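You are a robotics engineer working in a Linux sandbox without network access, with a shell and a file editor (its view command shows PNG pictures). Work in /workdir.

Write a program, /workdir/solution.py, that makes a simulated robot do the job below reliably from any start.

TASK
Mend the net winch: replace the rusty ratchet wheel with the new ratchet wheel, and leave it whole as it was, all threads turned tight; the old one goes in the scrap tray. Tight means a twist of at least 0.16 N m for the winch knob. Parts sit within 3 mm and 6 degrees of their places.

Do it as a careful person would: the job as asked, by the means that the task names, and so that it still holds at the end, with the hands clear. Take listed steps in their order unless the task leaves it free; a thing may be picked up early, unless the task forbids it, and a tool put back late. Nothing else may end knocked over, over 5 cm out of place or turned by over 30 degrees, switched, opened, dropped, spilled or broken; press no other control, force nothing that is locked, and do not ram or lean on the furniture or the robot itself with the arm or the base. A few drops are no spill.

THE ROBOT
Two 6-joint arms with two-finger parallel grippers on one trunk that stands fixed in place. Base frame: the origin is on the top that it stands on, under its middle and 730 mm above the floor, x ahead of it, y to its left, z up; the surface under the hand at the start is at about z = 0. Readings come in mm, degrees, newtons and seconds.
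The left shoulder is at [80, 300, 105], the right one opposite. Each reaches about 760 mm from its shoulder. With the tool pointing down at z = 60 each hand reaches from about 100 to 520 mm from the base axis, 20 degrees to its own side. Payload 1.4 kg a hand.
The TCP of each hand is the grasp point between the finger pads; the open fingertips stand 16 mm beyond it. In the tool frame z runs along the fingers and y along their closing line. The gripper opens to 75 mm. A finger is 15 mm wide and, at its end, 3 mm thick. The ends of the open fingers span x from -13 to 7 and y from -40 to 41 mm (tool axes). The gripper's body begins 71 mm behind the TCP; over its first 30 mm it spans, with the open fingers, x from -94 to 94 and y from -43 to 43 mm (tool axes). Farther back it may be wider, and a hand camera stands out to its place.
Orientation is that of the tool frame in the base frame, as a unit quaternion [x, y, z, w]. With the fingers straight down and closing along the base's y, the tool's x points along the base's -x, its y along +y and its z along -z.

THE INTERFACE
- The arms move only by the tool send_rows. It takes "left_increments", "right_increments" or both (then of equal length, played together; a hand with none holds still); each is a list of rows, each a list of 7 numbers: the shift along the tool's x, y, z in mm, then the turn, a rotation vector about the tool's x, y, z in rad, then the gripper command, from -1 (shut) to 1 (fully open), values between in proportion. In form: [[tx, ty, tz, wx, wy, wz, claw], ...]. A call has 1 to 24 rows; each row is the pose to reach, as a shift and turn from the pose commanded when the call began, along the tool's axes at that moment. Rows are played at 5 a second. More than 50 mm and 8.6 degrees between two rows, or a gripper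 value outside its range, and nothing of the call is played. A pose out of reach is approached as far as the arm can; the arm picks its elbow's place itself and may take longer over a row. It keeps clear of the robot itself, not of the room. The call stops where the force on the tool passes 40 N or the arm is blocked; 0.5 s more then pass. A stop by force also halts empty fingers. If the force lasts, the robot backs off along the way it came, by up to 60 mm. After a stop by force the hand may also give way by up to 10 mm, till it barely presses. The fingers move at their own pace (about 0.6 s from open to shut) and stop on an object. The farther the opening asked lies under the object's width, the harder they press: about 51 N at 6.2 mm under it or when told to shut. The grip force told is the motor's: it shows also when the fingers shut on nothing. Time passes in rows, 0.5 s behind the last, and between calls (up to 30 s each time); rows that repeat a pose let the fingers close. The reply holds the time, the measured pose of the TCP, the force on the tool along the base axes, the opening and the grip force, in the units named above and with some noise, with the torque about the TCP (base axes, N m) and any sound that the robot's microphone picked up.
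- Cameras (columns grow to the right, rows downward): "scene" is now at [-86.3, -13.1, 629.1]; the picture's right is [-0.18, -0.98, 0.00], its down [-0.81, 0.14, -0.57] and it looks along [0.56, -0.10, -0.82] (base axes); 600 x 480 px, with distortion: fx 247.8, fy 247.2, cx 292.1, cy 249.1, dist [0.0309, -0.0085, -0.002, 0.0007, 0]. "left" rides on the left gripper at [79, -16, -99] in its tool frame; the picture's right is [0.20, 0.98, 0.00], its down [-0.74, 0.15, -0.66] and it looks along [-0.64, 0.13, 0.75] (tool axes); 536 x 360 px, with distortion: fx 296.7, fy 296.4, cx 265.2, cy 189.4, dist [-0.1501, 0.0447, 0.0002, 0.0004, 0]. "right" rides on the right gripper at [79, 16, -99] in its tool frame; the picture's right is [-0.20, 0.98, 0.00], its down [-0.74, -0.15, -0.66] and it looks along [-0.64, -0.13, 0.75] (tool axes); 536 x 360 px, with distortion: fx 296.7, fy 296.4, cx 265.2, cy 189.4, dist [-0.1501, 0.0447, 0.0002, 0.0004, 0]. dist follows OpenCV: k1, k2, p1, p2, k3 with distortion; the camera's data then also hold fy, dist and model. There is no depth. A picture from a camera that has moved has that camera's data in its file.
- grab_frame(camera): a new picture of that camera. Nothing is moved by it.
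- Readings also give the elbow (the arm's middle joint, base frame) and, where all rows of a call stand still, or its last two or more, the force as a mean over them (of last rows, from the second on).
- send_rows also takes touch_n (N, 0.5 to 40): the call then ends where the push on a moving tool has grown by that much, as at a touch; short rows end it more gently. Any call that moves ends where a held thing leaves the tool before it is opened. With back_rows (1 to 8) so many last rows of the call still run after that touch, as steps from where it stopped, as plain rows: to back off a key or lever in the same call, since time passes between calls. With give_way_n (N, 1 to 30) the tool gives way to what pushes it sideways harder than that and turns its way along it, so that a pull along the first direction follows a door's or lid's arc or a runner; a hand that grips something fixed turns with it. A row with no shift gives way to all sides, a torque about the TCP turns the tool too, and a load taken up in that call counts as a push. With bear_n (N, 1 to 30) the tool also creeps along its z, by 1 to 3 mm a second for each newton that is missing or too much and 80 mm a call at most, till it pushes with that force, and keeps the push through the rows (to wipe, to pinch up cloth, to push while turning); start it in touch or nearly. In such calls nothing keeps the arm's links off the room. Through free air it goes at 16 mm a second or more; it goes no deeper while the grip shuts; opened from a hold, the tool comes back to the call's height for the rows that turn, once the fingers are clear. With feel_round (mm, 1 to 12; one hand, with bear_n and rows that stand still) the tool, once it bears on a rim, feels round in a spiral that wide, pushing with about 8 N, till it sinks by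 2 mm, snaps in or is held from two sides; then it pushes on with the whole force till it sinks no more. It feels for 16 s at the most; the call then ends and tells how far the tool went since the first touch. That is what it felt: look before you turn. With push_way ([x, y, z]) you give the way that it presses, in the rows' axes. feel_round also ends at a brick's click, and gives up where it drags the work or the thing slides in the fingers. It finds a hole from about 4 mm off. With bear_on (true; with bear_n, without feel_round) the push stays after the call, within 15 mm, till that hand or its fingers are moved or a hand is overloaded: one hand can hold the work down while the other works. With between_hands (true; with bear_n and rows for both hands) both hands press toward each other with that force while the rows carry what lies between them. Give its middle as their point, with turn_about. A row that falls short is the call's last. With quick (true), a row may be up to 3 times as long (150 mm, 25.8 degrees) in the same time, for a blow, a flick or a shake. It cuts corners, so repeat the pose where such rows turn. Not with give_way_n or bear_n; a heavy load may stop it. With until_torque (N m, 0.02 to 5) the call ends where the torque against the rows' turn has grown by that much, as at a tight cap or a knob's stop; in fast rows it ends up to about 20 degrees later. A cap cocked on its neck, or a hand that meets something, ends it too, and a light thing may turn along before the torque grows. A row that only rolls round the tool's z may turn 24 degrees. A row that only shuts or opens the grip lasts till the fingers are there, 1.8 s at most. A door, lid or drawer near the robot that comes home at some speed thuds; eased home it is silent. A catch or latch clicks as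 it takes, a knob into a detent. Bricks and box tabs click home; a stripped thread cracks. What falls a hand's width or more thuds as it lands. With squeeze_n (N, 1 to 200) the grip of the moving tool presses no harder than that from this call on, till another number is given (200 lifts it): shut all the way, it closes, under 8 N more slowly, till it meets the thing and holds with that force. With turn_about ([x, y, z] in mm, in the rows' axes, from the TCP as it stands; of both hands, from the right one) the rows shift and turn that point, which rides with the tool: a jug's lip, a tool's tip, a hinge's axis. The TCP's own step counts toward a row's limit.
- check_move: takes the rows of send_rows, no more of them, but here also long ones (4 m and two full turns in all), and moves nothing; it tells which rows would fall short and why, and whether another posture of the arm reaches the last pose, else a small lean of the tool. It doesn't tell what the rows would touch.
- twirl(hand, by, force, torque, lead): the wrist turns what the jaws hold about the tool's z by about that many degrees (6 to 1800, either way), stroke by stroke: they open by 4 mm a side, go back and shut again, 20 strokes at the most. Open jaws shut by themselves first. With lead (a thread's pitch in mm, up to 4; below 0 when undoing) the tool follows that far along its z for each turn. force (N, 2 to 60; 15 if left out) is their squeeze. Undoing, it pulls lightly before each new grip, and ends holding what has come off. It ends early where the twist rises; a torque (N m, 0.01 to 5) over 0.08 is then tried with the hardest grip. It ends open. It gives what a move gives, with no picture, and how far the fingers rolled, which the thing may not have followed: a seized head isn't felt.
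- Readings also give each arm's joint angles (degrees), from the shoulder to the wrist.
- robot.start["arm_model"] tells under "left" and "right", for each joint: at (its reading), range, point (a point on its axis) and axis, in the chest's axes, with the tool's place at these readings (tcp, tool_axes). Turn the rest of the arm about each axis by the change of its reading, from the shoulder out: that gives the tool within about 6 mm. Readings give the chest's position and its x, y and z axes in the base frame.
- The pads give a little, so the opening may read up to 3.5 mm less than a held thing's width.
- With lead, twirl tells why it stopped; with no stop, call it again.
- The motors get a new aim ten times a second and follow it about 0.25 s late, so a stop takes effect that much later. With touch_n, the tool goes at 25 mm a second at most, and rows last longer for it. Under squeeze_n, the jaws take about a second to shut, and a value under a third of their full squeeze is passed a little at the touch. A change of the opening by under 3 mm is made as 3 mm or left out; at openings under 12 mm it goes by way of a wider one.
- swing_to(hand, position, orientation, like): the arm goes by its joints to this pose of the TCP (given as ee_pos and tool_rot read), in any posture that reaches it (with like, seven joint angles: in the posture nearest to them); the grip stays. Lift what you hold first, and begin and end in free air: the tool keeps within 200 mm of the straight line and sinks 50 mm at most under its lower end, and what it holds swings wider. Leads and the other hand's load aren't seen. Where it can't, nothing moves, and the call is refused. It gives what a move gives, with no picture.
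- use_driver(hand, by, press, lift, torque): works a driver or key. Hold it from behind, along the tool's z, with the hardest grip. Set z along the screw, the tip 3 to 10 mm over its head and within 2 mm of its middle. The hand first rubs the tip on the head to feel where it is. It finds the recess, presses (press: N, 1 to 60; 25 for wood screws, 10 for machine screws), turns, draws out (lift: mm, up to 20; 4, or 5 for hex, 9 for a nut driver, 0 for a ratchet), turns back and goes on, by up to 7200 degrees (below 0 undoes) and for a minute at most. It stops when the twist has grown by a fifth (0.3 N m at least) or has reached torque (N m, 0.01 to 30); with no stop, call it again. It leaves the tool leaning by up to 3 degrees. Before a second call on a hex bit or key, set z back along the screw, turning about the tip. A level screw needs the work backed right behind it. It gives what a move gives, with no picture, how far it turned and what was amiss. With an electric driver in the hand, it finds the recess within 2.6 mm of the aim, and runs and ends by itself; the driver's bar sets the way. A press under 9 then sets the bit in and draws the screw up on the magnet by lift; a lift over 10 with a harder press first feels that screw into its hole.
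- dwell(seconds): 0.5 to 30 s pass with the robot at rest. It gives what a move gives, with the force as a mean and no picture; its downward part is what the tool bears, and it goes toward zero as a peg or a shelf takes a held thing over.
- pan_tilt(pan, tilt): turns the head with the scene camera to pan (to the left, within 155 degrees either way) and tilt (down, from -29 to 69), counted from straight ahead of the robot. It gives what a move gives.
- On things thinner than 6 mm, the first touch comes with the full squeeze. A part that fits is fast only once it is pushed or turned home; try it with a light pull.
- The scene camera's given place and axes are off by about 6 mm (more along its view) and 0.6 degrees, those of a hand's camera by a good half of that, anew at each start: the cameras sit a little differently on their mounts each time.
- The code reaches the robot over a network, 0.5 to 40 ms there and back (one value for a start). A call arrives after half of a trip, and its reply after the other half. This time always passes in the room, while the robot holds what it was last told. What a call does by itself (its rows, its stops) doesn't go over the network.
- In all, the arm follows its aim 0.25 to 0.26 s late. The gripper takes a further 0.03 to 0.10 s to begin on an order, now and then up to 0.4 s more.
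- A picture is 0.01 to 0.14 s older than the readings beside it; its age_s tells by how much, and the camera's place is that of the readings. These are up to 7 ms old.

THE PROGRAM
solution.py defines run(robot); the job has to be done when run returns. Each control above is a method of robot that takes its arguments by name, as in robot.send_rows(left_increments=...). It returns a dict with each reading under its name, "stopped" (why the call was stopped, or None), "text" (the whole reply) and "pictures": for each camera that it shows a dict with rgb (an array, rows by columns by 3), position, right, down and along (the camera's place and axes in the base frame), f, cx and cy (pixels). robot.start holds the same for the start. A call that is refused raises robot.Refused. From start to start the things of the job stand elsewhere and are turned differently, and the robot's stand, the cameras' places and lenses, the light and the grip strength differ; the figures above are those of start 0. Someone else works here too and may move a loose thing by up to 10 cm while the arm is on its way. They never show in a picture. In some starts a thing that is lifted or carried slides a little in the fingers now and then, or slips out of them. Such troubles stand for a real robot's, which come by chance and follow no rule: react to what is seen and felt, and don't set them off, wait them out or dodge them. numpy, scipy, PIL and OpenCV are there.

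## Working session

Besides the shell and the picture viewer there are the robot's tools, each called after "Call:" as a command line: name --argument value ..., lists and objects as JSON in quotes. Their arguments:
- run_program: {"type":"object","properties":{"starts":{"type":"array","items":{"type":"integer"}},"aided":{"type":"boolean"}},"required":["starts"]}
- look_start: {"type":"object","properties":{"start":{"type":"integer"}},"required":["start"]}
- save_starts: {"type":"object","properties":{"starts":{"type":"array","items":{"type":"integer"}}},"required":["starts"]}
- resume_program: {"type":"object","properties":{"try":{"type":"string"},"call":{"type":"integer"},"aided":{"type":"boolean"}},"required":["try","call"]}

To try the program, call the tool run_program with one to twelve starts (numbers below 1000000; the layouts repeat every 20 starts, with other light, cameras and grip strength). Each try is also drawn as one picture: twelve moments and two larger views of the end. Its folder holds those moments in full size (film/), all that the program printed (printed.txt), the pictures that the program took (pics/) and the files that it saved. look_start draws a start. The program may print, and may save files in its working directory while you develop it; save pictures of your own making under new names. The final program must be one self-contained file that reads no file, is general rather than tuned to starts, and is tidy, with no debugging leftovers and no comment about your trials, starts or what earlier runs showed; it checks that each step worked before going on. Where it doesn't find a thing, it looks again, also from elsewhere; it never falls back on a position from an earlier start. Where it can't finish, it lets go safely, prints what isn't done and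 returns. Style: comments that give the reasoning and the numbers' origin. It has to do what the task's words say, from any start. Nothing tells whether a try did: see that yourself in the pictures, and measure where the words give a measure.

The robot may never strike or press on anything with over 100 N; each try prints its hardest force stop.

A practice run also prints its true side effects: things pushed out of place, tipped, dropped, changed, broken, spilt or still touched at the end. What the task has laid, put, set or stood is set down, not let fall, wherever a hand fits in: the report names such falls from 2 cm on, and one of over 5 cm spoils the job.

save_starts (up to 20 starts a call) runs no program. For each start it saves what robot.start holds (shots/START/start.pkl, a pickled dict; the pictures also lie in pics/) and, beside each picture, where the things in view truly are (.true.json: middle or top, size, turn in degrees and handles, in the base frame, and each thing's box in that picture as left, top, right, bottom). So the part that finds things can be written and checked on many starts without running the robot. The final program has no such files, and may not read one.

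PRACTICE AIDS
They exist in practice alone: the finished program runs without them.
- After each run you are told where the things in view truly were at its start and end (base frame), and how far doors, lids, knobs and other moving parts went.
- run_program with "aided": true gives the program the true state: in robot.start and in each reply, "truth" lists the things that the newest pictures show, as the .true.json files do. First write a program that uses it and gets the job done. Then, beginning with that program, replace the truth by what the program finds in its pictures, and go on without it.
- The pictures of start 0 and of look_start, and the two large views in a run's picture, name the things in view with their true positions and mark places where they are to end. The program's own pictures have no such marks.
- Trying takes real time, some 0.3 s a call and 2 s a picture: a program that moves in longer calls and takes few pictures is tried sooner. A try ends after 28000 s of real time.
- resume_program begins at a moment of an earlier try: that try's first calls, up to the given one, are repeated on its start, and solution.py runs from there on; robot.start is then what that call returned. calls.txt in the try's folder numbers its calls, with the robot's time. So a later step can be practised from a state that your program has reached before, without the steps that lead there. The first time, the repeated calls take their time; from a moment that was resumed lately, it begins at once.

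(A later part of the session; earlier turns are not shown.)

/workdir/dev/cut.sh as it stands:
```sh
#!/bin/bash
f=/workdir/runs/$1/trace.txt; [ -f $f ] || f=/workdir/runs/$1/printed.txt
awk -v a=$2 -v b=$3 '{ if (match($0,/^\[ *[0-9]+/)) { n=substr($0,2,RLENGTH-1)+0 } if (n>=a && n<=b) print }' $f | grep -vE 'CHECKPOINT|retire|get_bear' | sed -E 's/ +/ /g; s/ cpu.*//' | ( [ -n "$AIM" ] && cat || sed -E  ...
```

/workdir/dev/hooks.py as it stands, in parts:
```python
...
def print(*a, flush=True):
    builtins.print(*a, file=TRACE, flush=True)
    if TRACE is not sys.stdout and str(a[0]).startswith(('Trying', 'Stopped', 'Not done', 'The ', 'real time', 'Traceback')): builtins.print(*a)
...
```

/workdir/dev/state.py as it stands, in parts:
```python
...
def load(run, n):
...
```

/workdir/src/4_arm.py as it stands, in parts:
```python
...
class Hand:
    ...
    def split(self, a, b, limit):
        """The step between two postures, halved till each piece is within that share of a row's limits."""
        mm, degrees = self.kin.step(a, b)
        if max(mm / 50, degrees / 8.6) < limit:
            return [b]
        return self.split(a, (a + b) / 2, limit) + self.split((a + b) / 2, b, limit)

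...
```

Call:
run_program --starts '[61,67,69,72,74,75,76,77,78,79,80,91]' --aided true

```text
start 61: the program ran to its end; ended at 197 s after 124 calls; force stops 0; side effects: winch ratchet old was dropped, not set down; picture: runs/024_start61/film.png
truly, at the start (base frame, mm): winch plate middle [281.0, -135.0, 71.0], turned -104.0 degrees; new ratchet wheel middle [261.0, -350.0, 21.0], turned -108.0 degrees; strap drum middle [285.0, -116.0, 77.0], turned -104.0 degrees; winch crank middle [277.0, -150.0, 117.0], turned -104.0 degrees; winch knob middle [285.0, -116.0, 122.0], turned -104.0 degrees; rusty ratchet wheel middle [285.0, -116.0, 45.0], turned -104.0 degrees; winch scrap top [238.0, 120.0, 15.0], turned -90.0 degrees; blue lead middle [333.0, 370.0, 3.0]; yellow lead middle [333.0, 430.0, 3.0]; winch repair board middle [288.0, -125.0, 5.0], turned -90.0 degrees; red lead middle [333.0, 490.0, 3.0]; winch leaflet middle [567.0, -115.0, 133.0], turned -91.0 degrees; scrap tray middle [238.0, 120.0, 25.0], turned -90.0 degrees; blue plug middle [163.0, 354.0, 7.0], turned 90.0 degrees; yellow plug middle [163.0, 446.0, 7.0], turned 90.0 degrees; red plug middle [163.0, 474.0, 7.0], turned 90.0 degrees
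truly, at the end (base frame, mm): winch plate middle [281.0, -135.0, 71.0], turned -104.0 degrees; new ratchet wheel middle [261.0, -350.0, 21.0], turned -108.0 degrees; strap drum middle [391.0, 132.0, 47.0], turned -51.0 degrees; winch crank middle [414.0, 105.0, 87.0], turned -51.0 degrees; winch knob middle [410.0, -266.0, 18.0], turned 128.0 degrees; rusty ratchet wheel middle [269.0, 27.0, 36.0], turned -64.0 degrees; winch scrap top [238.0, 120.0, 15.0], turned -90.0 degrees; blue lead middle [333.0, 370.0, 3.0]; yellow lead middle [333.0, 430.0, 3.0]; blue plug middle [163.0, 386.0, 7.0], turned 90.0 degrees; yellow plug middle [163.0, 414.0, 7.0], turned 90.0 degrees; red lead middle [333.0, 490.0, 3.0]; blue plug middle [163.0, 354.0, 7.0], turned 90.0 degrees; yellow plug middle [163.0, 446.0, 7.0], turned 90.0 degrees; scrap tray middle [238.0, 120.0, 25.0], turned -90.0 degrees; winch repair board middle [288.0, -125.0, 5.0], turned -90.0 degrees
Trying again: the rusty wheel has slipped from the left hand
Stopped: the rusty wheel is nowhere to be seen
Not done: put the rusty wheel in the tray, fit the new wheel, put the drum and crank back, screw the knob on tight
real time 405 s, cpu 16 s, calls 124

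start 67: the program ran to its end; ended at 389 s after 253 calls; force stops 0; side effects: none; picture: runs/024_start67/film.png
truly, at the start (base frame, mm): winch plate middle [280.0, 29.0, 71.0], turned -83.0 degrees; new ratchet wheel middle [262.0, -177.0, 21.0], turned 100.0 degrees; strap drum middle [278.0, 49.0, 77.0], turned -83.0 degrees; winch crank middle [282.0, 14.0, 117.0], turned -83.0 degrees; winch knob middle [278.0, 49.0, 122.0], turned -83.0 degrees; rusty ratchet wheel middle [278.0, 49.0, 45.0], turned -83.0 degrees; winch scrap top [280.0, 244.0, 15.0], turned -94.0 degrees; scrap tray middle [280.0, 244.0, 25.0], turned -94.0 degrees; blue lead middle [383.0, 520.0, 3.0]; blue plug middle [213.0, 504.0, 7.0], turned 90.0 degrees; yellow lead middle [383.0, 580.0, 3.0]; blue plug middle [213.0, 536.0, 7.0], turned 90.0 degrees; winch repair board middle [314.0, -3.0, 5.0], turned -94.0 degrees; yellow plug middle [213.0, 564.0, 7.0], turned 90.0 degrees; winch leaflet middle [611.0, -25.0, 133.0], turned -94.0 degrees; red lead middle [383.0, 640.0, 3.0]
truly, at the end (base frame, mm): winch plate middle [280.0, 29.0, 71.0], turned -83.0 degrees; new ratchet wheel middle [278.0, 49.0, 45.0], turned -173.0 degrees; strap drum middle [278.0, 49.0, 77.0], turned -83.0 degrees; winch crank middle [282.0, 14.0, 117.0], turned -83.0 degrees; winch knob middle [278.0, 49.0, 122.0], turned 162.0 degrees; rusty ratchet wheel middle [279.0, 245.0, 25.0], turned -47.0 degrees; winch scrap top [280.0, 244.0, 15.0], turned -94.0 degrees; blue plug middle [213.0, 504.0, 7.0], turned 90.0 degrees; scrap tray middle [280.0, 244.0, 25.0], turned -94.0 degrees; blue lead middle [383.0, 520.0, 3.0]; yellow lead middle [383.0, 580.0, 3.0]; red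 lead middle [383.0, 640.0, 3.0]; winch repair board middle [314.0, -3.0, 5.0], turned -94.0 degrees
The winch is mended.
real time 844 s, cpu 19 s, calls 253

start 69: the program ran to its end; ended at 394 s after 262 calls; force stops 0; side effects: none; picture: runs/024_start69/film.png
truly, at the start (base frame, mm): winch plate middle [250.0, -89.0, 71.0], turned -89.0 degrees; new ratchet wheel middle [203.0, -342.0, 21.0], turned -127.0 degrees; strap drum middle [250.0, -69.0, 77.0], turned -89.0 degrees; winch crank middle [250.0, -104.0, 117.0], turned -89.0 degrees; winch knob middle [250.0, -69.0, 122.0], turned -89.0 degrees; rusty ratchet wheel middle [250.0, -69.0, 45.0], turned -89.0 degrees; winch scrap top [288.0, 120.0, 15.0], turned -90.0 degrees; blue lead middle [383.0, 370.0, 3.0]; yellow lead middle [383.0, 430.0, 3.0]; winch repair board middle [338.0, -125.0, 5.0], turned -90.0 degrees; blue plug middle [213.0, 354.0, 7.0], turned 90.0 degrees; blue plug middle [213.0, 386.0, 7.0], turned 90.0 degrees; red lead middle [383.0, 490.0, 3.0]; scrap tray middle [288.0, 120.0, 25.0], turned -90.0 degrees; winch leaflet middle [623.0, -145.0, 133.0], turned -93.0 degrees
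truly, at the end (base frame, mm): winch plate middle [250.0, -88.0, 71.0], turned -89.0 degrees; new ratchet wheel middle [250.0, -69.0, 45.0], turned -88.0 degrees; strap drum middle [250.0, -68.0, 77.0], turned -88.0 degrees; winch crank middle [251.0, -103.0, 117.0], turned -89.0 degrees; winch knob middle [250.0, -68.0, 122.0], turned -123.0 degrees; rusty ratchet wheel middle [289.0, 121.0, 25.0], turned -38.0 degrees; winch scrap top [288.0, 120.0, 15.0], turned -90.0 degrees; yellow plug middle [213.0, 414.0, 7.0], turned 90.0 degrees; blue plug middle [213.0, 386.0, 7.0], turned 90.0 degrees; yellow plug middle [213.0, 446.0, 7.0], turned 90.0 degrees; blue plug middle [213.0, 354.0, 7.0], turned 90.0 degrees; red plug middle [213.0, 474.0, 7.0], turned 90.0 degrees; red plug middle [213.0, 506.0, 7.0], turned 90.0 degrees; yellow lead middle [383.0, 430.0, 3.0]; blue lead middle [383.0, 370.0, 3.0]; red lead middle [383.0, 490.0, 3.0]
The winch is mended.
real time 913 s, cpu 19 s, calls 262

start 72: the program ran to its end; ended at 431 s after 285 calls; force stops 0; side effects: none; picture: runs/024_start72/film.png
truly, at the start (base frame, mm): winch plate middle [222.0, -28.0, 71.0], turned -101.0 degrees; new ratchet wheel middle [268.0, -331.0, 21.0], turned -39.0 degrees; strap drum middle [226.0, -8.0, 77.0], turned -101.0 degrees; winch crank middle [219.0, -43.0, 117.0], turned -101.0 degrees; winch knob middle [226.0, -8.0, 122.0], turned -101.0 degrees; rusty ratchet wheel middle [226.0, -8.0, 45.0], turned -101.0 degrees; winch scrap top [238.0, 156.0, 15.0], turned -90.0 degrees; blue lead middle [333.0, 420.0, 3.0]; yellow lead middle [333.0, 480.0, 3.0]; scrap tray middle [238.0, 156.0, 25.0], turned -90.0 degrees; winch repair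 board middle [287.0, -90.0, 5.0], turned -90.0 degrees; winch leaflet middle [564.0, -75.0, 133.0], turned -87.0 degrees; red lead middle [333.0, 540.0, 3.0]; yellow plug middle [163.0, 464.0, 7.0], turned 90.0 degrees; yellow plug middle [163.0, 496.0, 7.0], turned 90.0 degrees; red plug middle [163.0, 524.0, 7.0], turned 90.0 degrees
truly, at the end (base frame, mm): winch plate middle [223.0, -28.0, 71.0], turned -101.0 degrees; new ratchet wheel middle [227.0, -8.0, 45.0], turned 79.0 degrees; strap drum middle [227.0, -9.0, 77.0], turned -101.0 degrees; winch crank middle [220.0, -43.0, 117.0], turned -101.0 degrees; winch knob middle [227.0, -8.0, 122.0], turned 140.0 degrees; rusty ratchet wheel middle [239.0, 159.0, 25.0], turned -39.0 degrees; winch scrap top [239.0, 155.0, 15.0], turned -90.0 degrees; blue lead middle [333.0, 420.0, 3.0]; blue plug middle [163.0, 404.0, 7.0], turned 90.0 degrees; yellow lead middle [333.0, 480.0, 3.0]; blue plug middle [163.0, 436.0, 7.0], turned 90.0 degrees; red lead middle [333.0, 540.0, 3.0]; scrap tray middle [239.0, 155.0, 25.0], turned -90.0 degrees; winch repair board middle [287.0, -90.0, 5.0], turned -90.0 degrees; winch leaflet middle [564.0, -75.0, 133.0], turned -87.0 degrees
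Trying again: the drum has slipped from the left hand
The winch is mended.
real time 910 s, cpu 21 s, calls 285

start 74: the program ran to its end; ended at 396 s after 259 calls; force stops 0; side effects: none; picture: runs/024_start74/film.png
truly, at the start (base frame, mm): winch plate middle [310.0, -143.0, 71.0], turned -55.0 degrees; new ratchet wheel middle [285.0, -390.0, 21.0], turned 141.0 degrees; strap drum middle [298.0, -127.0, 77.0], turned -55.0 degrees; winch crank middle [319.0, -155.0, 117.0], turned -55.0 degrees; winch knob middle [298.0, -127.0, 122.0], turned -55.0 degrees; rusty ratchet wheel middle [298.0, -127.0, 45.0], turned -55.0 degrees; winch scrap top [295.0, 61.0, 15.0], turned -92.0 degrees; blue lead middle [383.0, 320.0, 3.0]; yellow lead middle [383.0, 380.0, 3.0]; winch repair board middle [335.0, -186.0, 5.0], turned -92.0 degrees; red lead middle [383.0, 440.0, 3.0]; blue plug middle [213.0, 304.0, 7.0], turned 90.0 degrees; blue plug middle [213.0, 336.0, 7.0], turned 90.0 degrees; yellow plug middle [213.0, 364.0, 7.0], turned 90.0 degrees; yellow plug middle [213.0, 396.0, 7.0], turned 90.0 degrees; winch leaflet middle [632.0, -172.0, 133.0], turned -91.0 degrees
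truly, at the end (base frame, mm): winch plate middle [310.0, -143.0, 71.0], turned -55.0 degrees; new ratchet wheel middle [298.0, -126.0, 45.0], turned -144.0 degrees; strap drum middle [299.0, -126.0, 77.0], turned -55.0 degrees; winch crank middle [319.0, -155.0, 117.0], turned -54.0 degrees; winch knob middle [298.0, -126.0, 122.0], turned 72.0 degrees; rusty ratchet wheel middle [298.0, 63.0, 25.0], turned -32.0 degrees; winch scrap top [295.0, 61.0, 15.0], turned -92.0 degrees; blue plug middle [213.0, 304.0, 7.0], turned 90.0 degrees; blue plug middle [213.0, 336.0, 7.0], turned 90.0 degrees; blue lead middle [383.0, 320.0, 3.0]; yellow plug middle [213.0, 364.0, 7.0], turned 90.0 degrees; yellow lead middle [383.0, 380.0, 3.0]; yellow plug middle [213.0, 396.0, 7.0], turned 90.0 degrees; red plug middle [213.0, 424.0, 7.0], turned 90.0 degrees; red lead middle [383.0, 440.0, 3.0]; red plug middle [213.0, 456.0, 7.0], turned 90.0 degrees
The winch is mended.
real time 943 s, cpu 19 s, calls 259

start 75: the program ran to its end; ended at 402 s after 257 calls; force stops 0; side effects: none; picture: runs/024_start75/film.png
truly, at the start (base frame, mm): winch plate middle [321.0, -153.0, 71.0], turned -94.0 degrees; new ratchet wheel middle [159.0, -114.0, 21.0], turned 67.0 degrees; strap drum middle [322.0, -133.0, 77.0], turned -94.0 degrees; winch crank middle [320.0, -168.0, 117.0], turned -94.0 degrees; winch knob middle [322.0, -133.0, 122.0], turned -94.0 degrees; rusty ratchet wheel middle [322.0, -133.0, 45.0], turned -94.0 degrees; winch scrap top [240.0, 163.0, 15.0], turned -91.0 degrees; blue lead middle [333.0, 420.0, 3.0]; yellow lead middle [333.0, 480.0, 3.0]; scrap tray middle [240.0, 163.0, 25.0], turned -91.0 degrees; winch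 leaflet middle [566.0, -120.0, 133.0], turned -91.0 degrees; winch repair board middle [287.0, -83.0, 5.0], turned -91.0 degrees; red lead middle [333.0, 540.0, 3.0]; yellow plug middle [163.0, 464.0, 7.0], turned 90.0 degrees; yellow plug middle [163.0, 496.0, 7.0], turned 90.0 degrees; red plug middle [163.0, 524.0, 7.0], turned 90.0 degrees
truly, at the end (base frame, mm): winch plate middle [321.0, -153.0, 71.0], turned -94.0 degrees; new ratchet wheel middle [322.0, -132.0, 45.0], turned 86.0 degrees; strap drum middle [322.0, -132.0, 77.0], turned -96.0 degrees; winch crank middle [320.0, -168.0, 117.0], turned -93.0 degrees; winch knob middle [322.0, -133.0, 122.0], turned 75.0 degrees; rusty ratchet wheel middle [241.0, 158.0, 25.0], turned -66.0 degrees; winch scrap top [239.0, 163.0, 15.0], turned -91.0 degrees; blue lead middle [333.0, 420.0, 3.0]; blue plug middle [163.0, 404.0, 7.0], turned 90.0 degrees; blue plug middle [163.0, 436.0, 7.0], turned 90.0 degrees; yellow lead middle [333.0, 480.0, 3.0]; red lead middle [333.0, 540.0, 3.0]; scrap tray middle [239.0, 163.0, 25.0], turned -91.0 degrees; winch repair board middle [286.0, -83.0, 5.0], turned -91.0 degrees; winch leaflet middle [566.0, -120.0, 133.0], turned -91.0 degrees
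The winch is mended.
real time 902 s, cpu 19 s, calls 257

start 76: the program ran to its end; ended at 410 s after 274 calls; force stops 0; side effects: none; picture: runs/024_start76/film.png
truly, at the start (base frame, mm): winch plate middle [287.0, -25.0, 71.0], turned -99.0 degrees; new ratchet wheel middle [258.0, -189.0, 21.0], turned -123.0 degrees; strap drum middle [291.0, -5.0, 77.0], turned -99.0 degrees; winch crank middle [285.0, -40.0, 117.0], turned -99.0 degrees; winch knob middle [291.0, -5.0, 122.0], turned -99.0 degrees; rusty ratchet wheel middle [291.0, -5.0, 45.0], turned -99.0 degrees; winch scrap top [290.0, 152.0, 15.0], turned -93.0 degrees; blue lead middle [383.0, 420.0, 3.0]; scrap tray middle [290.0, 152.0, 25.0], turned -93.0 degrees; yellow lead middle [383.0, 480.0, 3.0]; winch repair board middle [329.0, -95.0, 5.0], turned -93.0 degrees; red lead middle [383.0, 540.0, 3.0]; yellow plug middle [213.0, 496.0, 7.0], turned 90.0 degrees; red plug middle [213.0, 524.0, 7.0], turned 90.0 degrees; winch leaflet middle [623.0, -47.0, 133.0], turned -91.0 degrees; red plug middle [213.0, 556.0, 7.0], turned 90.0 degrees
truly, at the end (base frame, mm): winch plate middle [287.0, -25.0, 71.0], turned -99.0 degrees; new ratchet wheel middle [291.0, -5.0, 45.0], turned -99.0 degrees; strap drum middle [291.0, -5.0, 77.0], turned -102.0 degrees; winch crank middle [285.0, -40.0, 117.0], turned -99.0 degrees; winch knob middle [290.0, -5.0, 122.0], turned 162.0 degrees; rusty ratchet wheel middle [291.0, 154.0, 25.0], turned -34.0 degrees; winch scrap top [290.0, 152.0, 15.0], turned -93.0 degrees; blue plug middle [213.0, 404.0, 7.0], turned 90.0 degrees; blue plug middle [213.0, 436.0, 7.0], turned 90.0 degrees; yellow plug middle [213.0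, 464.0, 7.0], turned 90.0 degrees; blue lead middle [383.0, 420.0, 3.0]; yellow plug middle [213.0, 496.0, 7.0], turned 90.0 degrees; yellow lead middle [383.0, 480.0, 3.0]; red plug middle [213.0, 524.0, 7.0], turned 90.0 degrees; red lead middle [383.0, 540.0, 3.0]; scrap tray middle [290.0, 152.0, 25.0], turned -93.0 degrees
The winch is mended.
real time 922 s, cpu 20 s, calls 274

start 77: the program ran to its end; ended at 162 s after 92 calls; force stops 0; side effects: winch ratchet old was dropped, not set down; picture: runs/024_start77/film.png
truly, at the start (base frame, mm): winch plate middle [326.0, 55.0, 71.0], turned -92.0 degrees; new ratchet wheel middle [214.0, -151.0, 21.0], turned 86.0 degrees; strap drum middle [327.0, 75.0, 77.0], turned -92.0 degrees; winch crank middle [325.0, 40.0, 117.0], turned -92.0 degrees; winch knob middle [327.0, 75.0, 122.0], turned -92.0 degrees; rusty ratchet wheel middle [327.0, 75.0, 45.0], turned -92.0 degrees; winch scrap top [286.0, 235.0, 15.0], turned -93.0 degrees; scrap tray middle [286.0, 235.0, 25.0], turned -93.0 degrees; blue lead middle [383.0, 520.0, 3.0]; blue plug middle [213.0, 504.0, 7.0], turned 90.0 degrees; yellow lead middle [383.0, 580.0, 3.0]; winch repair board middle [325.0, -12.0, 5.0], turned -93.0 degrees; blue plug middle [213.0, 536.0, 7.0], turned 90.0 degrees; winch leaflet middle [629.0, -46.0, 133.0], turned -88.0 degrees; yellow plug middle [213.0, 564.0, 7.0], turned 90.0 degrees; red lead middle [383.0, 640.0, 3.0]
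truly, at the end (base frame, mm): winch plate middle [326.0, 55.0, 71.0], turned -92.0 degrees; new ratchet wheel middle [214.0, -151.0, 21.0], turned 86.0 degrees; strap drum middle [440.0, 216.0, 47.0], turned -34.0 degrees; winch crank middle [468.0, 195.0, 87.0], turned -36.0 degrees; winch knob middle [454.0, 97.0, 18.0], turned 52.0 degrees; rusty ratchet wheel middle [254.0, 141.0, 31.0], turned -98.0 degrees; winch scrap top [287.0, 241.0, 15.0], turned -94.0 degrees; blue plug middle [213.0, 504.0, 7.0], turned 90.0 degrees; scrap tray middle [287.0, 241.0, 25.0], turned -94.0 degrees; blue lead middle [383.0, 520.0, 3.0]; yellow lead middle [383.0, 580.0, 3.0]; red lead middle [383.0, 640.0, 3.0]; winch repair board middle [325.0, -12.0, 5.0], turned -93.0 degrees
Trying again: the rusty wheel has slipped from the left hand
Trying again: no hand can take the rusty wheel where it is
Trying again: no hand can take the rusty wheel where it is
Trying again: no hand can take the rusty wheel where it is
Trying again: no hand can take the rusty wheel where it is
Trying again: no hand can take the rusty wheel where it is
Trying again: no hand can take the rusty wheel where it is
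Stopped: no hand can take the rusty wheel where it is
Not done: put the rusty wheel in the tray, fit the new wheel, put the drum and crank back, screw the knob on tight
real time 354 s, cpu 14 s, calls 92

start 78: the program ran to its end; ended at 410 s after 251 calls; force stops 0; side effects: none; picture: runs/024_start78/film.png
truly, at the start (base frame, mm): winch plate middle [369.0, 25.0, 71.0], turned -144.0 degrees; new ratchet wheel middle [217.0, -194.0, 21.0], turned -171.0 degrees; strap drum middle [385.0, 37.0, 77.0], turned -144.0 degrees; winch crank middle [357.0, 16.0, 117.0], turned -144.0 degrees; winch knob middle [385.0, 37.0, 122.0], turned -144.0 degrees; rusty ratchet wheel middle [385.0, 37.0, 45.0], turned -144.0 degrees; winch scrap top [297.0, 248.0, 15.0], turned -94.0 degrees; scrap tray middle [297.0, 248.0, 25.0], turned -94.0 degrees; blue lead middle [383.0, 520.0, 3.0]; blue plug middle [213.0, 504.0, 7.0], turned 90.0 degrees; yellow lead middle [383.0, 580.0, 3.0]; winch repair board middle [328.0, 0.0, 5.0], turned -94.0 degrees; blue plug middle [213.0, 536.0, 7.0], turned 90.0 degrees; winch leaflet middle [631.0, 45.0, 133.0], turned -89.0 degrees; yellow plug middle [213.0, 564.0, 7.0], turned 90.0 degrees; red lead middle [383.0, 640.0, 3.0]
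truly, at the end (base frame, mm): winch plate middle [369.0, 25.0, 71.0], turned -144.0 degrees; new ratchet wheel middle [385.0, 37.0, 45.0], turned -143.0 degrees; strap drum middle [385.0, 37.0, 77.0], turned -143.0 degrees; winch crank middle [357.0, 16.0, 117.0], turned -143.0 degrees; winch knob middle [385.0, 36.0, 122.0], turned -54.0 degrees; rusty ratchet wheel middle [299.0, 250.0, 25.0], turned -99.0 degrees; winch scrap top [297.0, 248.0, 15.0], turned -94.0 degrees; scrap tray middle [297.0, 248.0, 25.0], turned -94.0 degrees; blue plug middle [213.0, 504.0, 7.0], turned 90.0 degrees; blue plug middle [213.0, 536.0, 7.0], turned 90.0 degrees; blue lead middle [383.0, 520.0, 3.0]; yellow lead middle [383.0, 580.0, 3.0]; red lead middle [383.0, 640.0, 3.0]; winch repair board middle [328.0, 0.0, 5.0], turned -94.0 degrees
The winch is mended.
real time 947 s, cpu 20 s, calls 251

start 79: the program ran to its end; ended at 411 s after 265 calls; force stops 0; side effects: none; picture: runs/024_start79/film.png
truly, at the start (base frame, mm): winch plate middle [366.0, -37.0, 71.0], turned -137.0 degrees; new ratchet wheel middle [236.0, -215.0, 21.0], turned -54.0 degrees; strap drum middle [381.0, -23.0, 77.0], turned -137.0 degrees; winch crank middle [355.0, -47.0, 117.0], turned -137.0 degrees; winch knob middle [381.0, -23.0, 122.0], turned -137.0 degrees; rusty ratchet wheel middle [381.0, -23.0, 45.0], turned -137.0 degrees; winch scrap top [287.0, 162.0, 15.0], turned -90.0 degrees; blue lead middle [383.0, 420.0, 3.0]; scrap tray middle [287.0, 162.0, 25.0], turned -90.0 degrees; yellow lead middle [383.0, 480.0, 3.0]; winch repair board middle [338.0, -83.0, 5.0], turned -90.0 degrees; red lead middle [383.0, 540.0, 3.0]; winch leaflet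 middle [612.0, -105.0, 133.0], turned -92.0 degrees; yellow plug middle [213.0, 496.0, 7.0], turned 90.0 degrees; red plug middle [213.0, 524.0, 7.0], turned 90.0 degrees; red plug middle [213.0, 556.0, 7.0], turned 90.0 degrees
truly, at the end (base frame, mm): winch plate middle [366.0, -37.0, 71.0], turned -137.0 degrees; new ratchet wheel middle [381.0, -23.0, 45.0], turned 43.0 degrees; strap drum middle [381.0, -23.0, 77.0], turned -136.0 degrees; winch crank middle [356.0, -47.0, 117.0], turned -136.0 degrees; winch knob middle [381.0, -23.0, 122.0], turned -35.0 degrees; rusty ratchet wheel middle [287.0, 163.0, 25.0], turned -123.0 degrees; winch scrap top [287.0, 162.0, 15.0], turned -90.0 degrees; blue plug middle [213.0, 404.0, 7.0], turned 90.0 degrees; blue plug middle [213.0, 436.0, 7.0], turned 90.0 degrees; yellow plug middle [213.0, 464.0, 7.0], turned 90.0 degrees; yellow plug middle [213.0, 496.0, 7.0], turned 90.0 degrees; blue lead middle [383.0, 420.0, 3.0]; red plug middle [213.0, 524.0, 7.0], turned 90.0 degrees; yellow lead middle [383.0, 480.0, 3.0]; red lead middle [383.0, 540.0, 3.0]; scrap tray middle [287.0, 162.0, 25.0], turned -90.0 degrees
Trying again: the new wheel has slipped from the right hand
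The winch is mended.
real time 849 s, cpu 20 s, calls 265

start 80: the program ran to its end; ended at 404 s after 254 calls; force stops 0; side effects: none; picture: runs/024_start80/film.png
truly, at the start (base frame, mm): winch plate middle [287.0, -66.0, 71.0], turned -100.0 degrees; new ratchet wheel middle [230.0, -341.0, 21.0], turned -134.0 degrees; strap drum middle [290.0, -46.0, 77.0], turned -100.0 degrees; winch crank middle [284.0, -81.0, 117.0], turned -100.0 degrees; winch knob middle [290.0, -46.0, 122.0], turned -100.0 degrees; rusty ratchet wheel middle [290.0, -46.0, 45.0], turned -100.0 degrees; winch scrap top [283.0, 124.0, 15.0], turned -89.0 degrees; blue lead middle [383.0, 370.0, 3.0]; yellow lead middle [383.0, 430.0, 3.0]; blue plug middle [213.0, 354.0, 7.0], turned 90.0 degrees; winch repair board middle [337.0, -120.0, 5.0], turned -89.0 degrees; blue plug middle [213.0, 386.0, 7.0], turned 90.0 degrees; red lead middle [383.0, 490.0, 3.0]; scrap tray middle [283.0, 124.0, 25.0], turned -89.0 degrees; winch leaflet middle [623.0, -134.0, 133.0], turned -89.0 degrees; red plug middle [213.0, 506.0, 7.0], turned 90.0 degrees
truly, at the end (base frame, mm): winch plate middle [287.0, -66.0, 71.0], turned -100.0 degrees; new ratchet wheel middle [291.0, -47.0, 45.0], turned -10.0 degrees; strap drum middle [291.0, -46.0, 77.0], turned -101.0 degrees; winch crank middle [284.0, -81.0, 117.0], turned -101.0 degrees; winch knob middle [290.0, -46.0, 122.0], turned 87.0 degrees; rusty ratchet wheel middle [284.0, 124.0, 25.0], turned -39.0 degrees; winch scrap top [283.0, 124.0, 15.0], turned -89.0 degrees; blue plug middle [213.0, 354.0, 7.0], turned 90.0 degrees; blue plug middle [213.0, 386.0, 7.0], turned 90.0 degrees; yellow plug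 middle [213.0, 414.0, 7.0], turned 90.0 degrees; blue lead middle [383.0, 370.0, 3.0]; yellow plug middle [213.0, 446.0, 7.0], turned 90.0 degrees; yellow lead middle [383.0, 430.0, 3.0]; red plug middle [213.0, 474.0, 7.0], turned 90.0 degrees; red plug middle [213.0, 506.0, 7.0], turned 90.0 degrees; red lead middle [383.0, 490.0, 3.0]
The winch is mended.
real time 835 s, cpu 19 s, calls 254

start 91: the program ran to its end; ended at 408 s after 270 calls; force stops 0; side effects: none; picture: runs/024_start91/film.png
truly, at the start (base frame, mm): winch plate middle [324.0, -11.0, 71.0], turned -98.0 degrees; new ratchet wheel middle [312.0, -258.0, 21.0], turned 79.0 degrees; strap drum middle [327.0, 9.0, 77.0], turned -98.0 degrees; winch crank middle [322.0, -26.0, 117.0], turned -98.0 degrees; winch knob middle [327.0, 9.0, 122.0], turned -98.0 degrees; rusty ratchet wheel middle [327.0, 9.0, 45.0], turned -98.0 degrees; winch scrap top [302.0, 226.0, 15.0], turned -94.0 degrees; scrap tray middle [302.0, 226.0, 25.0], turned -94.0 degrees; blue lead middle [383.0, 520.0, 3.0]; blue plug middle [213.0, 504.0, 7.0], turned 90.0 degrees; winch repair board middle [334.0, -22.0, 5.0], turned -94.0 degrees; yellow lead middle [383.0, 580.0, 3.0]; blue plug middle [213.0, 536.0, 7.0], turned 90.0 degrees; yellow plug middle [213.0, 564.0, 7.0], turned 90.0 degrees; winch leaflet middle [627.0, 23.0, 133.0], turned -89.0 degrees; red lead middle [383.0, 640.0, 3.0]
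truly, at the end (base frame, mm): winch plate middle [325.0, -9.0, 71.0], turned -99.0 degrees; new ratchet wheel middle [328.0, 10.0, 45.0], turned 172.0 degrees; strap drum middle [328.0, 10.0, 77.0], turned -98.0 degrees; winch crank middle [323.0, -25.0, 117.0], turned -98.0 degrees; winch knob middle [328.0, 10.0, 122.0], turned 169.0 degrees; rusty ratchet wheel middle [305.0, 225.0, 25.0], turned -105.0 degrees; winch scrap top [303.0, 226.0, 15.0], turned -94.0 degrees; blue plug middle [213.0, 504.0, 7.0], turned 90.0 degrees; blue plug middle [213.0, 536.0, 7.0], turned 90.0 degrees; scrap tray middle [303.0, 226.0, 25.0], turned -94.0 degrees; yellow plug middle [213.0, 564.0, 7.0], turned 90.0 degrees; blue lead middle [383.0, 520.0, 3.0]; yellow lead middle [383.0, 580.0, 3.0]; red lead middle [383.0, 640.0, 3.0]; winch repair board middle [334.0, -22.0, 5.0], turned -94.0 degrees
The winch is mended.
real time 927 s, cpu 19 s, calls 270
```

```bash
cd /workdir; dev/cut.sh 024_start61 78 96 200 | grep -vE "\] winch \("; echo; dev/cut.sh 024_start77 70 92 200 | grep -vE "\] winch \(" | head -60; python3 - <<'EOF'
import pickle
for s in (61, 77):
    log = pickle.load(open(f'runs/024_start{s}/log.pkl','rb')); last=None
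    for n, name, kw, r in log:
        for t in r.get('truth') or []:
            if t['name']=='rusty ratchet wheel':
                x=(t['centre'],t['yaw'],t['tilt'])
                if x!=last and n>65: print(s,n,name,r.get('clock'),x)
                last=x
EOF
```

```text
[ 78 146s] LOOK l d(0.8 0.1 -0.0) r(0.1 -0.3 0.1) winch:0.54 rusty:0.49
[ 78 146s] rusty (280.0 -115.1 35.0)/-103.7/0.0 T-est (5.0 -0.9 -0.4)/1/0
[ 79 147s] . move l tip (278.4 -117.7 49.5) F (1 0 2) T (0.02 0.04 -0.07) o 74.9 
[ 80 148s] . nudge l tip (279.4 -119.0 46.7) F (0 0 2) T (0.02 0.11 0.03) o 74.9 
[ 81 149s] . shut l tip (279.9 -119.9 47.3) F (-1 2 6) T (0.03 0.11 -0.02) o 21.7 
[ 81 149s] take_off Grip(left rusty wheel off 0 tilt 27)
[ 81 149s] draw_off Grip(left rusty wheel off 0 tilt 27) -103.7 -89.1
[ 82 152s] . move l tip (280.0 -119.4 154.4) F (-4 9 -8) T (-0.06 0.00 -0.07) o 21.7 rusty (279.8 -114.6 142.2)/-88.8/0.3 T-est (4.1 -1.4 -0.6)/1/1
[ 83 152s] LOOK l d(-0.2 -0.2 -0.3) r(0.1 -0.0 0.1) rusty:0.51
[ 83 152s] rusty (279.5 -114.8 141.5)/-88.5/1.2 T-est (4.4 -0.9 -0.9)/1/1
[ 83 152s] set_down Grip(left rusty wheel off 0 tilt 27) tray
[ 83 152s] put_in_tray Grip(left rusty wheel off 0 tilt 27)
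[ 83 152s] bring_over Grip(left rusty wheel off 0 tilt 27) [(234.2 120.8 15.0)] 45
[ 83 152s] travel left (237.3 117.7 72.7) . onward=[[(237.3 117.7 27.7),.]]
 [85] STOP stopped in row 7 (left hand): the held thing left the tool; the commanded pose is now the measured one
 [85] NOTE stopped in row 7 (left hand) : the held thing left the tool; the commanded pose is now the measured one
[ 86 156s] . travel l tip (245.9 96.2 93.1) F (-1 1 -2) T (0.02 0.00 0.00) o 0.0 rusty (243.1 99.2 80.3)/-48.8/1.6 T-est (26.0 -72.4 -54.7)/-15/24
[ 86 156s] !! travel Slipped the rusty wheel has slipped from the left hand
[ 86 156s] !! bring_over Slipped the rusty wheel has slipped from the left hand
[ 86 156s] !! put_in_tray Slipped the rusty wheel has slipped from the left hand
[ 86 156s] !! set_down Slipped the rusty wheel has slipped from the left hand
[ 86 156s] !! carry Slipped the rusty wheel has slipped from the left hand
Trying again: the rusty wheel has slipped from the left hand
[ 86 156s] free_hands
[ 86 156s] let_go left
[ 87 157s] . release l tip (245.9 96.3 93.1) F (-2 2 -2) T (-0.02 0.00 0.00) o 74.9 
[ 88 159s] . move l tip (227.8 117.4 147.4) F (-1 0 -3) T (-0.02 -0.08 0.05) o 74.9 
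[ 88 159s] locate rusty wheel
[ 88 159s] watcher (243.1 99.2 15.0) 90
[ 88 159s] watch left (243.1 99.2 15.0) 90
[ 88 159s] travel left (182.4 165.6 150.0) .
[ 90 160s] . travel l tip (184.6 164.0 154.2) F (3 0 2) T (-0.06 -0.02 -0.09) o 74.9 
[ 91 160s] LOOK l d(0.1 -0.1 0.3) r(0.0 -0.1 -0.0) ~rusty:0.00
[ 91 160s] rusty (243.1 99.2 15.0)/-48.8/0.0 T-est (25.9 -72.2 10.6)/-15/24
[ 91 160s] find rusty wheel [(243.1 99.2 15.0)]
[ 91 160s] travel left (277.3 401.3 160.0) .
[ 93 163s] . travel l tip (276.3 402.7 157.5) F (-3 -2 -2) T (0.00 -0.09 -0.03) o 74.9 
[ 94 163s] SPOT True rusty (268.5 30.1 11.0)/13.8/0.0 T-est (0.5 -3.1 14.6)/12/24
[ 94 163s] watcher (268.5 30.1 11.0) 90
[ 94 163s] watch left (268.5 30.1 11.0) 90
[ 94 163s] travel left (213.4 101.3 150.0) .
[ 96 167s] . travel l tip (213.6 100.3 149.9) F (2 -2 3) T (0.06 0.01 0.06) o 74.9 

[ 70 141s] LOOK l d(0.4 0.4 0.4) r(0.1 -0.2 0.1) winch:0.63 rusty:0.53
[ 70 141s] rusty (339.6 71.9 138.2)/-90.8/1.0 T-est (-14.6 5.3 -1.6)/-1/1
[ 70 141s] set_down Grip(left rusty wheel off 90 tilt 27) tray
[ 70 141s] put_in_tray Grip(left rusty wheel off 90 tilt 27)
[ 70 141s] bring_over Grip(left rusty wheel off 90 tilt 27) [(300.4 234.1 15.0)] 45
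[ 70 141s] travel left (303.4 233.3 72.1) . onward=[[(303.4 233.3 27.1),.]]
 [72] STOP stopped in row 5 (left hand): the held thing left the tool; the commanded pose is now the measured one
 [72] NOTE heard : thud
 [72] NOTE stopped in row 5 (left hand) : the held thing left the tool; the commanded pose is now the measured one
[ 73 144s] . travel l tip (310.9 201.9 104.5) F (1 1 1) T (-0.03 0.05 -0.07) o 0.0 rusty (307.9 202.6 92.4)/-100.1/0.7 T-est (-53.8 -61.5 -71.8)/2/15
[ 73 144s] !! travel Slipped the rusty wheel has slipped from the left hand
[ 73 144s] !! bring_over Slipped the rusty wheel has slipped from the left hand
[ 73 144s] !! put_in_tray Slipped the rusty wheel has slipped from the left hand
[ 73 144s] !! set_down Slipped the rusty wheel has slipped from the left hand
[ 73 144s] !! carry Slipped the rusty wheel has slipped from the left hand
Trying again: the rusty wheel has slipped from the left hand
[ 73 144s] free_hands
[ 73 144s] let_go left
[ 74 146s] . release l tip (311.1 202.3 104.5) F (0 2 -0) T (-0.04 0.00 -0.02) o 75.0 
[ 75 147s] . move l tip (281.3 205.0 157.0) F (0 1 -3) T (-0.05 -0.03 -0.07) o 75.0 
[ 75 147s] locate rusty wheel
[ 75 147s] watcher (307.9 202.6 15.0) 90
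[ 75 147s] watch left (307.9 202.6 15.0) 90
[ 75 147s] travel left (224.1 235.6 150.0) .
[ 77 149s] . travel l tip (225.1 237.5 151.5) F (0 -2 3) T (-0.01 -0.08 0.06) o 75.0 
[ 78 149s] LOOK l d(-0.2 -1.7 1.0) r(-0.5 -0.3 -0.2) winch:0.49 ~rusty:0.00
[ 78 149s] rusty (307.9 202.6 15.0)/-100.1/0.0 T-est (-53.9 -61.6 5.6)/2/15
[ 78 149s] find rusty wheel [(307.9 202.6 15.0)]
[ 78 149s] travel left (277.5 401.6 160.0) .
[ 80 152s] . travel l tip (273.8 404.2 157.5) F (-3 -3 -4) T (0.04 -0.01 0.05) o 75.0 
[ 81 152s] SPOT True rusty (271.1 138.4 11.0)/-51.2/0.0 T-est (-17.1 2.6 9.6)/43/15
[ 81 152s] watcher (271.1 138.4 11.0) 90
[ 81 152s] watch left (271.1 138.4 11.0) 90
[ 81 152s] travel left (199.6 193.2 150.0) .
[ 83 154s] . travel l tip (198.0 188.9 150.0) F (2 1 3) T (0.00 0.10 -0.09) o 75.0 
[ 84 154s] LOOK l d(-1.4 0.4 -0.5) r(0.0 0.2 0.1) winch:0.47 rusty:0.29
[ 84 154s] rusty (272.6 132.5 11.0)/-10.6/0.0 T-est (-18.6 8.5 9.6)/3/15
[ 84 154s] carry rusty wheel tray
[ 84 154s] take rusty wheel tray
[ 84 154s] approach rusty wheel tray
[ 84 154s] reach_for rusty wheel tray
[ 84 154s] !! reach_for NoWay no hand can take the rusty wheel where it is
[ 84 154s] !! approach NoWay no hand can take the rusty wheel where it is
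[ 84 154s] !! take NoWay no hand can take the rusty wheel where it is
[ 84 154s] carry rusty wheel aside
[ 84 154s] take rusty wheel aside
[ 84 154s] approach rusty wheel aside
[ 84 154s] reach_for rusty wheel aside
[ 84 154s] !! reach_for NoWay no hand can take the rusty wheel where it is
[ 84 154s] !! approach NoWay no hand can take the rusty wheel where it is
[ 84 154s] !! take NoWay no hand can take the rusty wheel where it is
[ 84 154s] !! carry NoWay no hand can take the rusty wheel where it is
[ 84 154s] !! carry NoWay no hand can take the rusty wheel where it is
Trying again: no hand can take the rusty wheel where it is
[ 84 154s] free_hands
[ 84 154s] locate rusty wheel
[ 84 154s] watcher (272.6 132.5 11.0) 90
[ 84 154s] watch left (272.6 132.5 11.0) 90
[ 85 154s] LOOK l d(0.4 0.0 0.3) r(-0.0 -0.1 0.1) winch:0.47 rusty:0.27
[ 85 154s] rusty (272.8 133.8 11.0)/-7.1/0.0 T-est (-18.8 7.2 9.6)/-1/15
61 81 send_rows 149.3 ([286.0, -116.0, 45.0], -104.0, 0)
61 82 send_rows 152.2 ([284.0, -116.0, 152.0], -88.0, 1)
61 83 grab_frame None ([284.0, -116.0, 151.0], -88.0, 1)
61 85 send_rows 155.0 ([269.0, 27.0, 36.0], -64.0, 24)
77 68 send_rows 138.3 ([326.0, 75.0, 45.0], -92.0, 0)
77 69 send_rows 141.0 ([325.0, 76.0, 147.0], -92.0, 1)
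77 70 grab_frame None ([325.0, 77.0, 147.0], -92.0, 1)
77 71 check_move None ([324.0, 77.0, 147.0], -92.0, 1)
77 72 send_rows 143.6 ([254.0, 141.0, 31.0], -98.0, 15)
```

View /workdir/runs/024_start61/film.png

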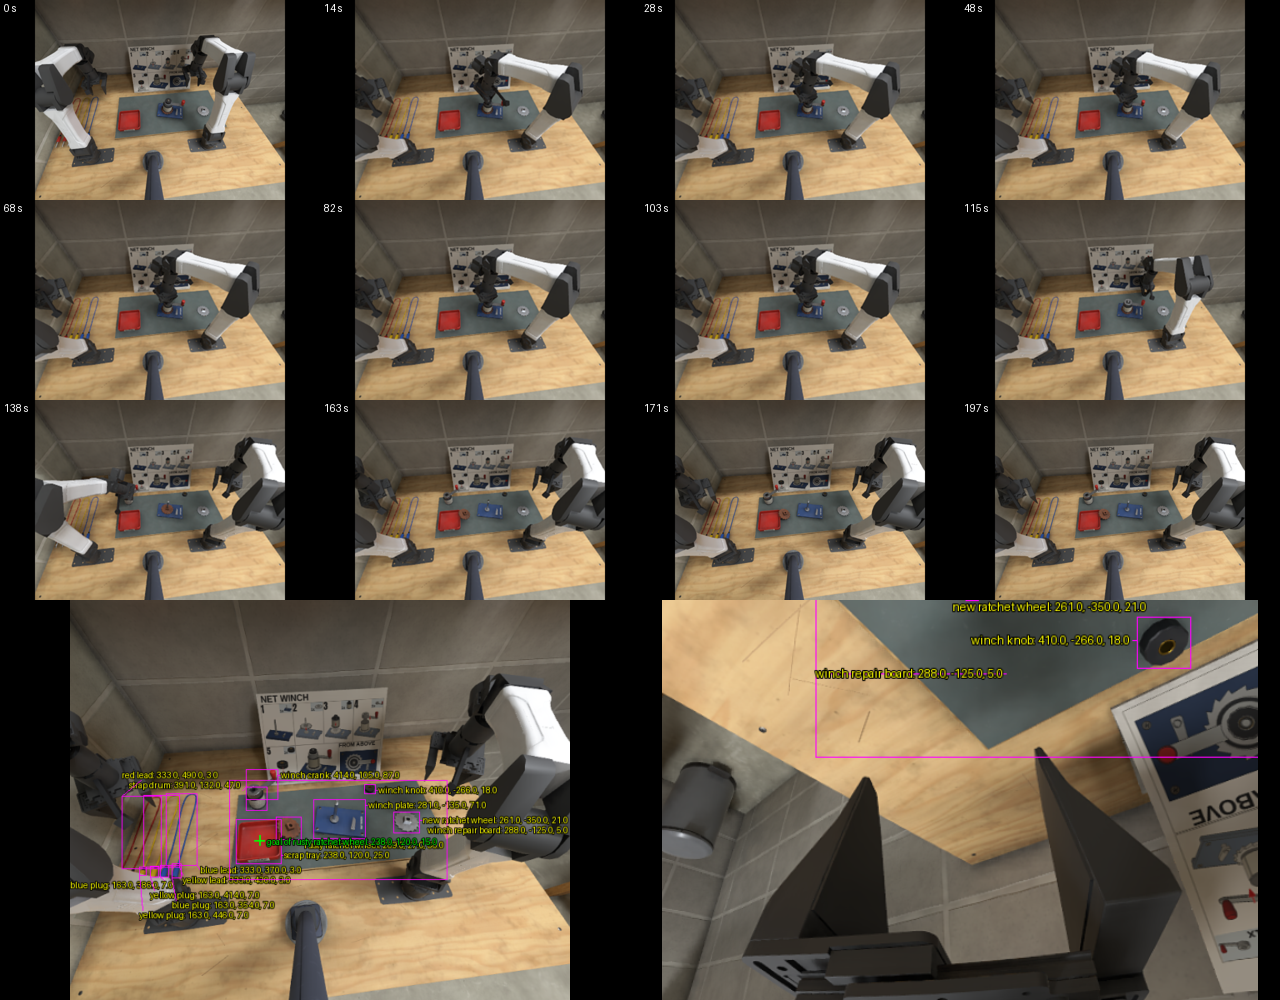

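View /workdir/runs/024_start77/film.png

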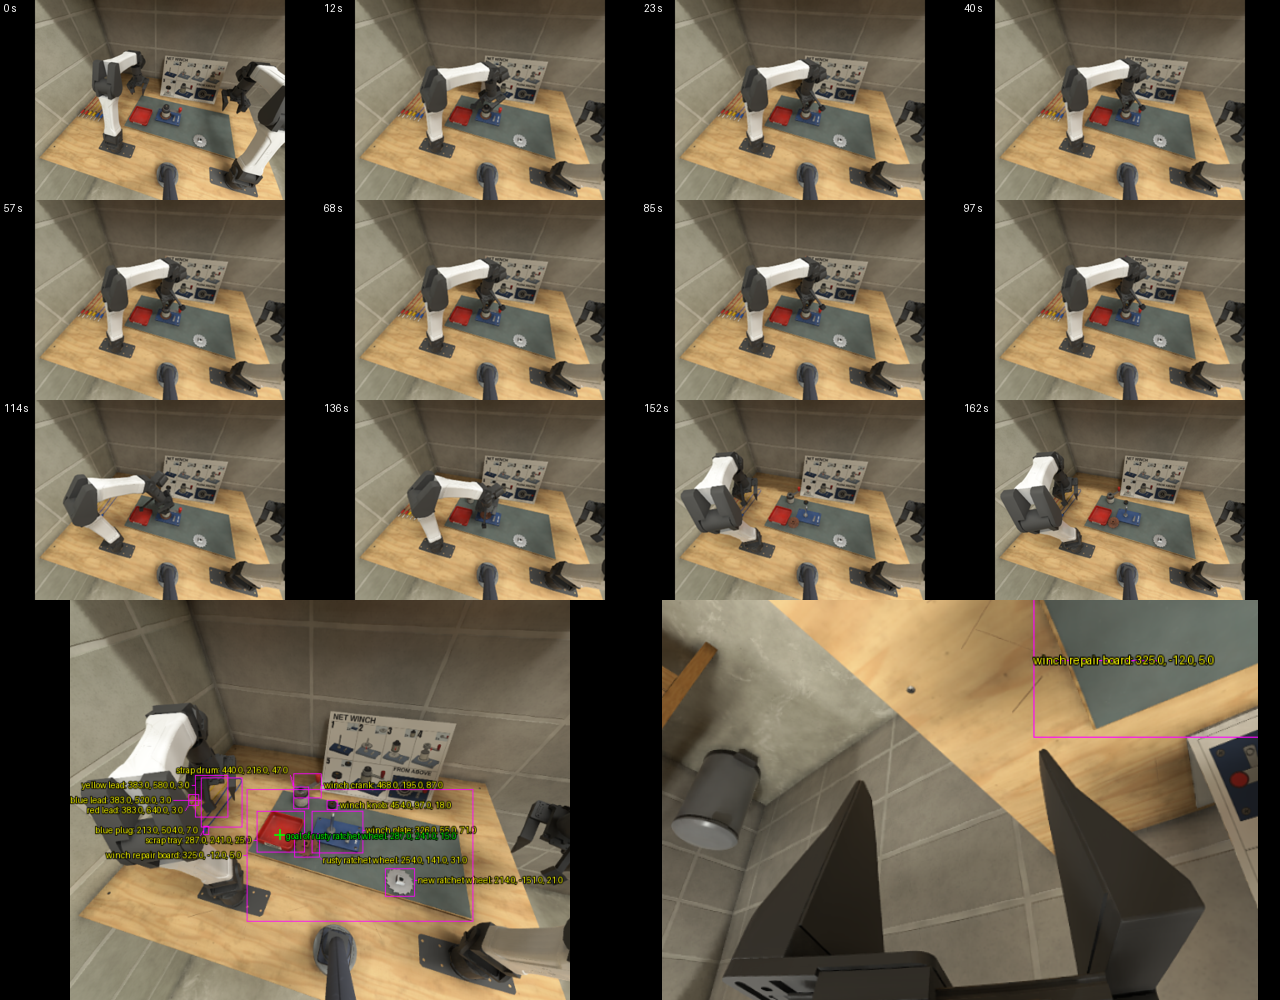

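```bash
cd /workdir && cat > dev/slips.py <<'EOF'
import sys, glob, pickle, os, numpy as np
N = 0
for d in sorted(glob.glob('/workdir/runs/0*_start*')):
    if not os.path.exists(d + '/log.pkl') or int(os.path.basename(d)[:3]) < int(sys.argv[1]): continue
    log = pickle.load(open(d + '/log.pkl', 'rb')); N += len(log) > 80
    for i, (n, name, kw, r) in enumerate(log):
        if r.get('stopped') and 'left the tool' in r['stopped']:
            side = 'left' if 'left_increments' in kw else 'right'
            before = [e[3] for e in log[:i] if e[3].get('truth') and side + '_ee_pos' in e[3]][-1]
            T0 = {t['name']: t for t in before['truth'] if 'centre' in t}; T1 = {t['name']: t for t in r.get('truth', []) if 'centre' in t}
            k = min((k for k in T0 if k.split()[-1] in ('wheel', 'drum', 'knob')), key=lambda k: np.linalg.norm(np.array(T0[k]['centre']) - before[side + '_ee_pos']))
            print(os.path.basename(d), n, k, 'from', T0[k]['centre'], 'hand', r[side + '_ee_pos'], 'lands', k in T1 and (T1[k]['centre'], T1[k]['tilt']))
print(N, 'tries')
EOF
python3 dev/slips.py 17; dev/cut.sh 024_start79 100 135 170 | grep -A12 -B4 "STOP" | grep -v "winch ("; dev/cut.sh 024_start72 60 190 170 | grep -A3 -B4 "STOP" | grep -v "winch ("
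```

```text
018_start15 67 strap drum from [322.0, -133.0, 77.0] hand [330.6, -149.7, 182.8] lands ([322.0, -132.0, 77.0], 0)
021_start20 64 strap drum from [290.0, -46.0, 77.0] hand [300.7, -57.1, 173.4] lands ([290.0, -46.0, 77.0], 0)
021_start31 292 strap drum from [327.0, 9.0, 77.0] hand [324.0, -23.3, 142.2] lands ([327.0, 10.0, 77.0], 0)
022_start44 134 strap drum from [412.0, 211.0, 47.0] hand [434.7, 205.3, 95.5] lands ([410.0, 212.0, 47.0], 0)
022_start46 60 strap drum from [353.0, 4.0, 77.0] hand [373.6, -2.8, 178.1] lands ([352.0, 4.0, 77.0], 0)
024_start61 85 rusty ratchet wheel from [284.0, -116.0, 152.0] hand [250.3, 107.3, 98.3] lands ([269.0, 27.0, 36.0], 24)
024_start72 66 strap drum from [226.0, -8.0, 77.0] hand [233.9, -12.9, 189.3] lands ([226.0, -8.0, 77.0], 0)
024_start72 67 new ratchet wheel from [268.0, -331.0, 21.0] hand [265.4, -393.2, 174.9] lands ([268.0, -331.0, 21.0], 0)
024_start77 72 rusty ratchet wheel from [325.0, 76.0, 147.0] hand [291.8, 208.7, 113.1] lands ([254.0, 141.0, 31.0], 15)
024_start79 101 new ratchet wheel from [236.0, -215.0, 21.0] hand [237.4, -205.7, 68.3] lands ([241.0, -213.0, 21.0], 0)
52 tries
[100 175s] . shut r tip (236.1 -224.5 23.7) F (2 5 2) T (-0.04 0.11 -0.07) o 21.6 
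 [101] STOP stopped in row 4 (right hand): the held thing left the tool; the commanded pose is now the measured one
 [101] NOTE stopped in row 4 (right hand) : the held thing left the tool; the commanded pose is now the measured one
[102 178s] . move r tip (239.5 -222.9 53.7) F (-1 -2 -1) T (0.01 0.00 0.03) o 0.0 new w (237.3 -219.3 41.0)/34.8/1.0 T-est (3.9 6.4 -30.4)/0/0
[102 178s] !! carry Slipped the new wheel has slipped from the right hand
Trying again: the new wheel has slipped from the right hand
[102 178s] free_hands
[102 178s] let_go right
[103 179s] . release r tip (239.4 -222.7 53.8) F (-1 -0 -0) T (0.07 0.02 -0.02) o 75.2 
[104 181s] . move r tip (224.8 -199.6 107.7) F (0 -4 -2) T (0.00 -0.03 0.01) o 75.2 
[104 181s] locate new wheel
[104 181s] watcher (237.3 -219.3 11.0) 90
[104 181s] watch right (237.3 -219.3 11.0) 90
[104 181s] travel right (210.0 -231.8 150.0) .
[ 64 130s] . nudge l tip (235.7 -21.0 67.0) F (1 0 1) T (-0.06 0.02 0.00) o 75.0 
[ 65 132s] . shut l tip (235.2 -20.5 66.3) F (-0 1 2) T (-0.06 0.00 0.02) o 54.8 
[ 65 132s] take_off Grip(left drum off 24 tilt 36)
[ 65 132s] draw_off Grip(left drum off 24 tilt 36) -100.8 -100.8
 [66] STOP stopped in row 11 (left hand): the held thing left the tool; the commanded pose is now the measured one
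 [66] NOTE stopped in row 11 (left hand) : the held thing left the tool; the commanded pose is now the measured one
 [67] STOP stopped (left hand): the held thing left the tool; the commanded pose is now the measured one
 [67] NOTE stopped (left hand) : the held thing left the tool; the commanded pose is now the measured one
[ 67 136s] . move l tip (244.1 -31.6 180.4) F (0 0 1) T (0.01 0.01 0.06) o 0.0 drum (243.1 -25.1 154.7)/-100.9/3.7 T-est (-15.9 15.0 -114.2)/-1/0
[ 67 136s] !! draw_off Slipped the drum has slipped from the left hand
```

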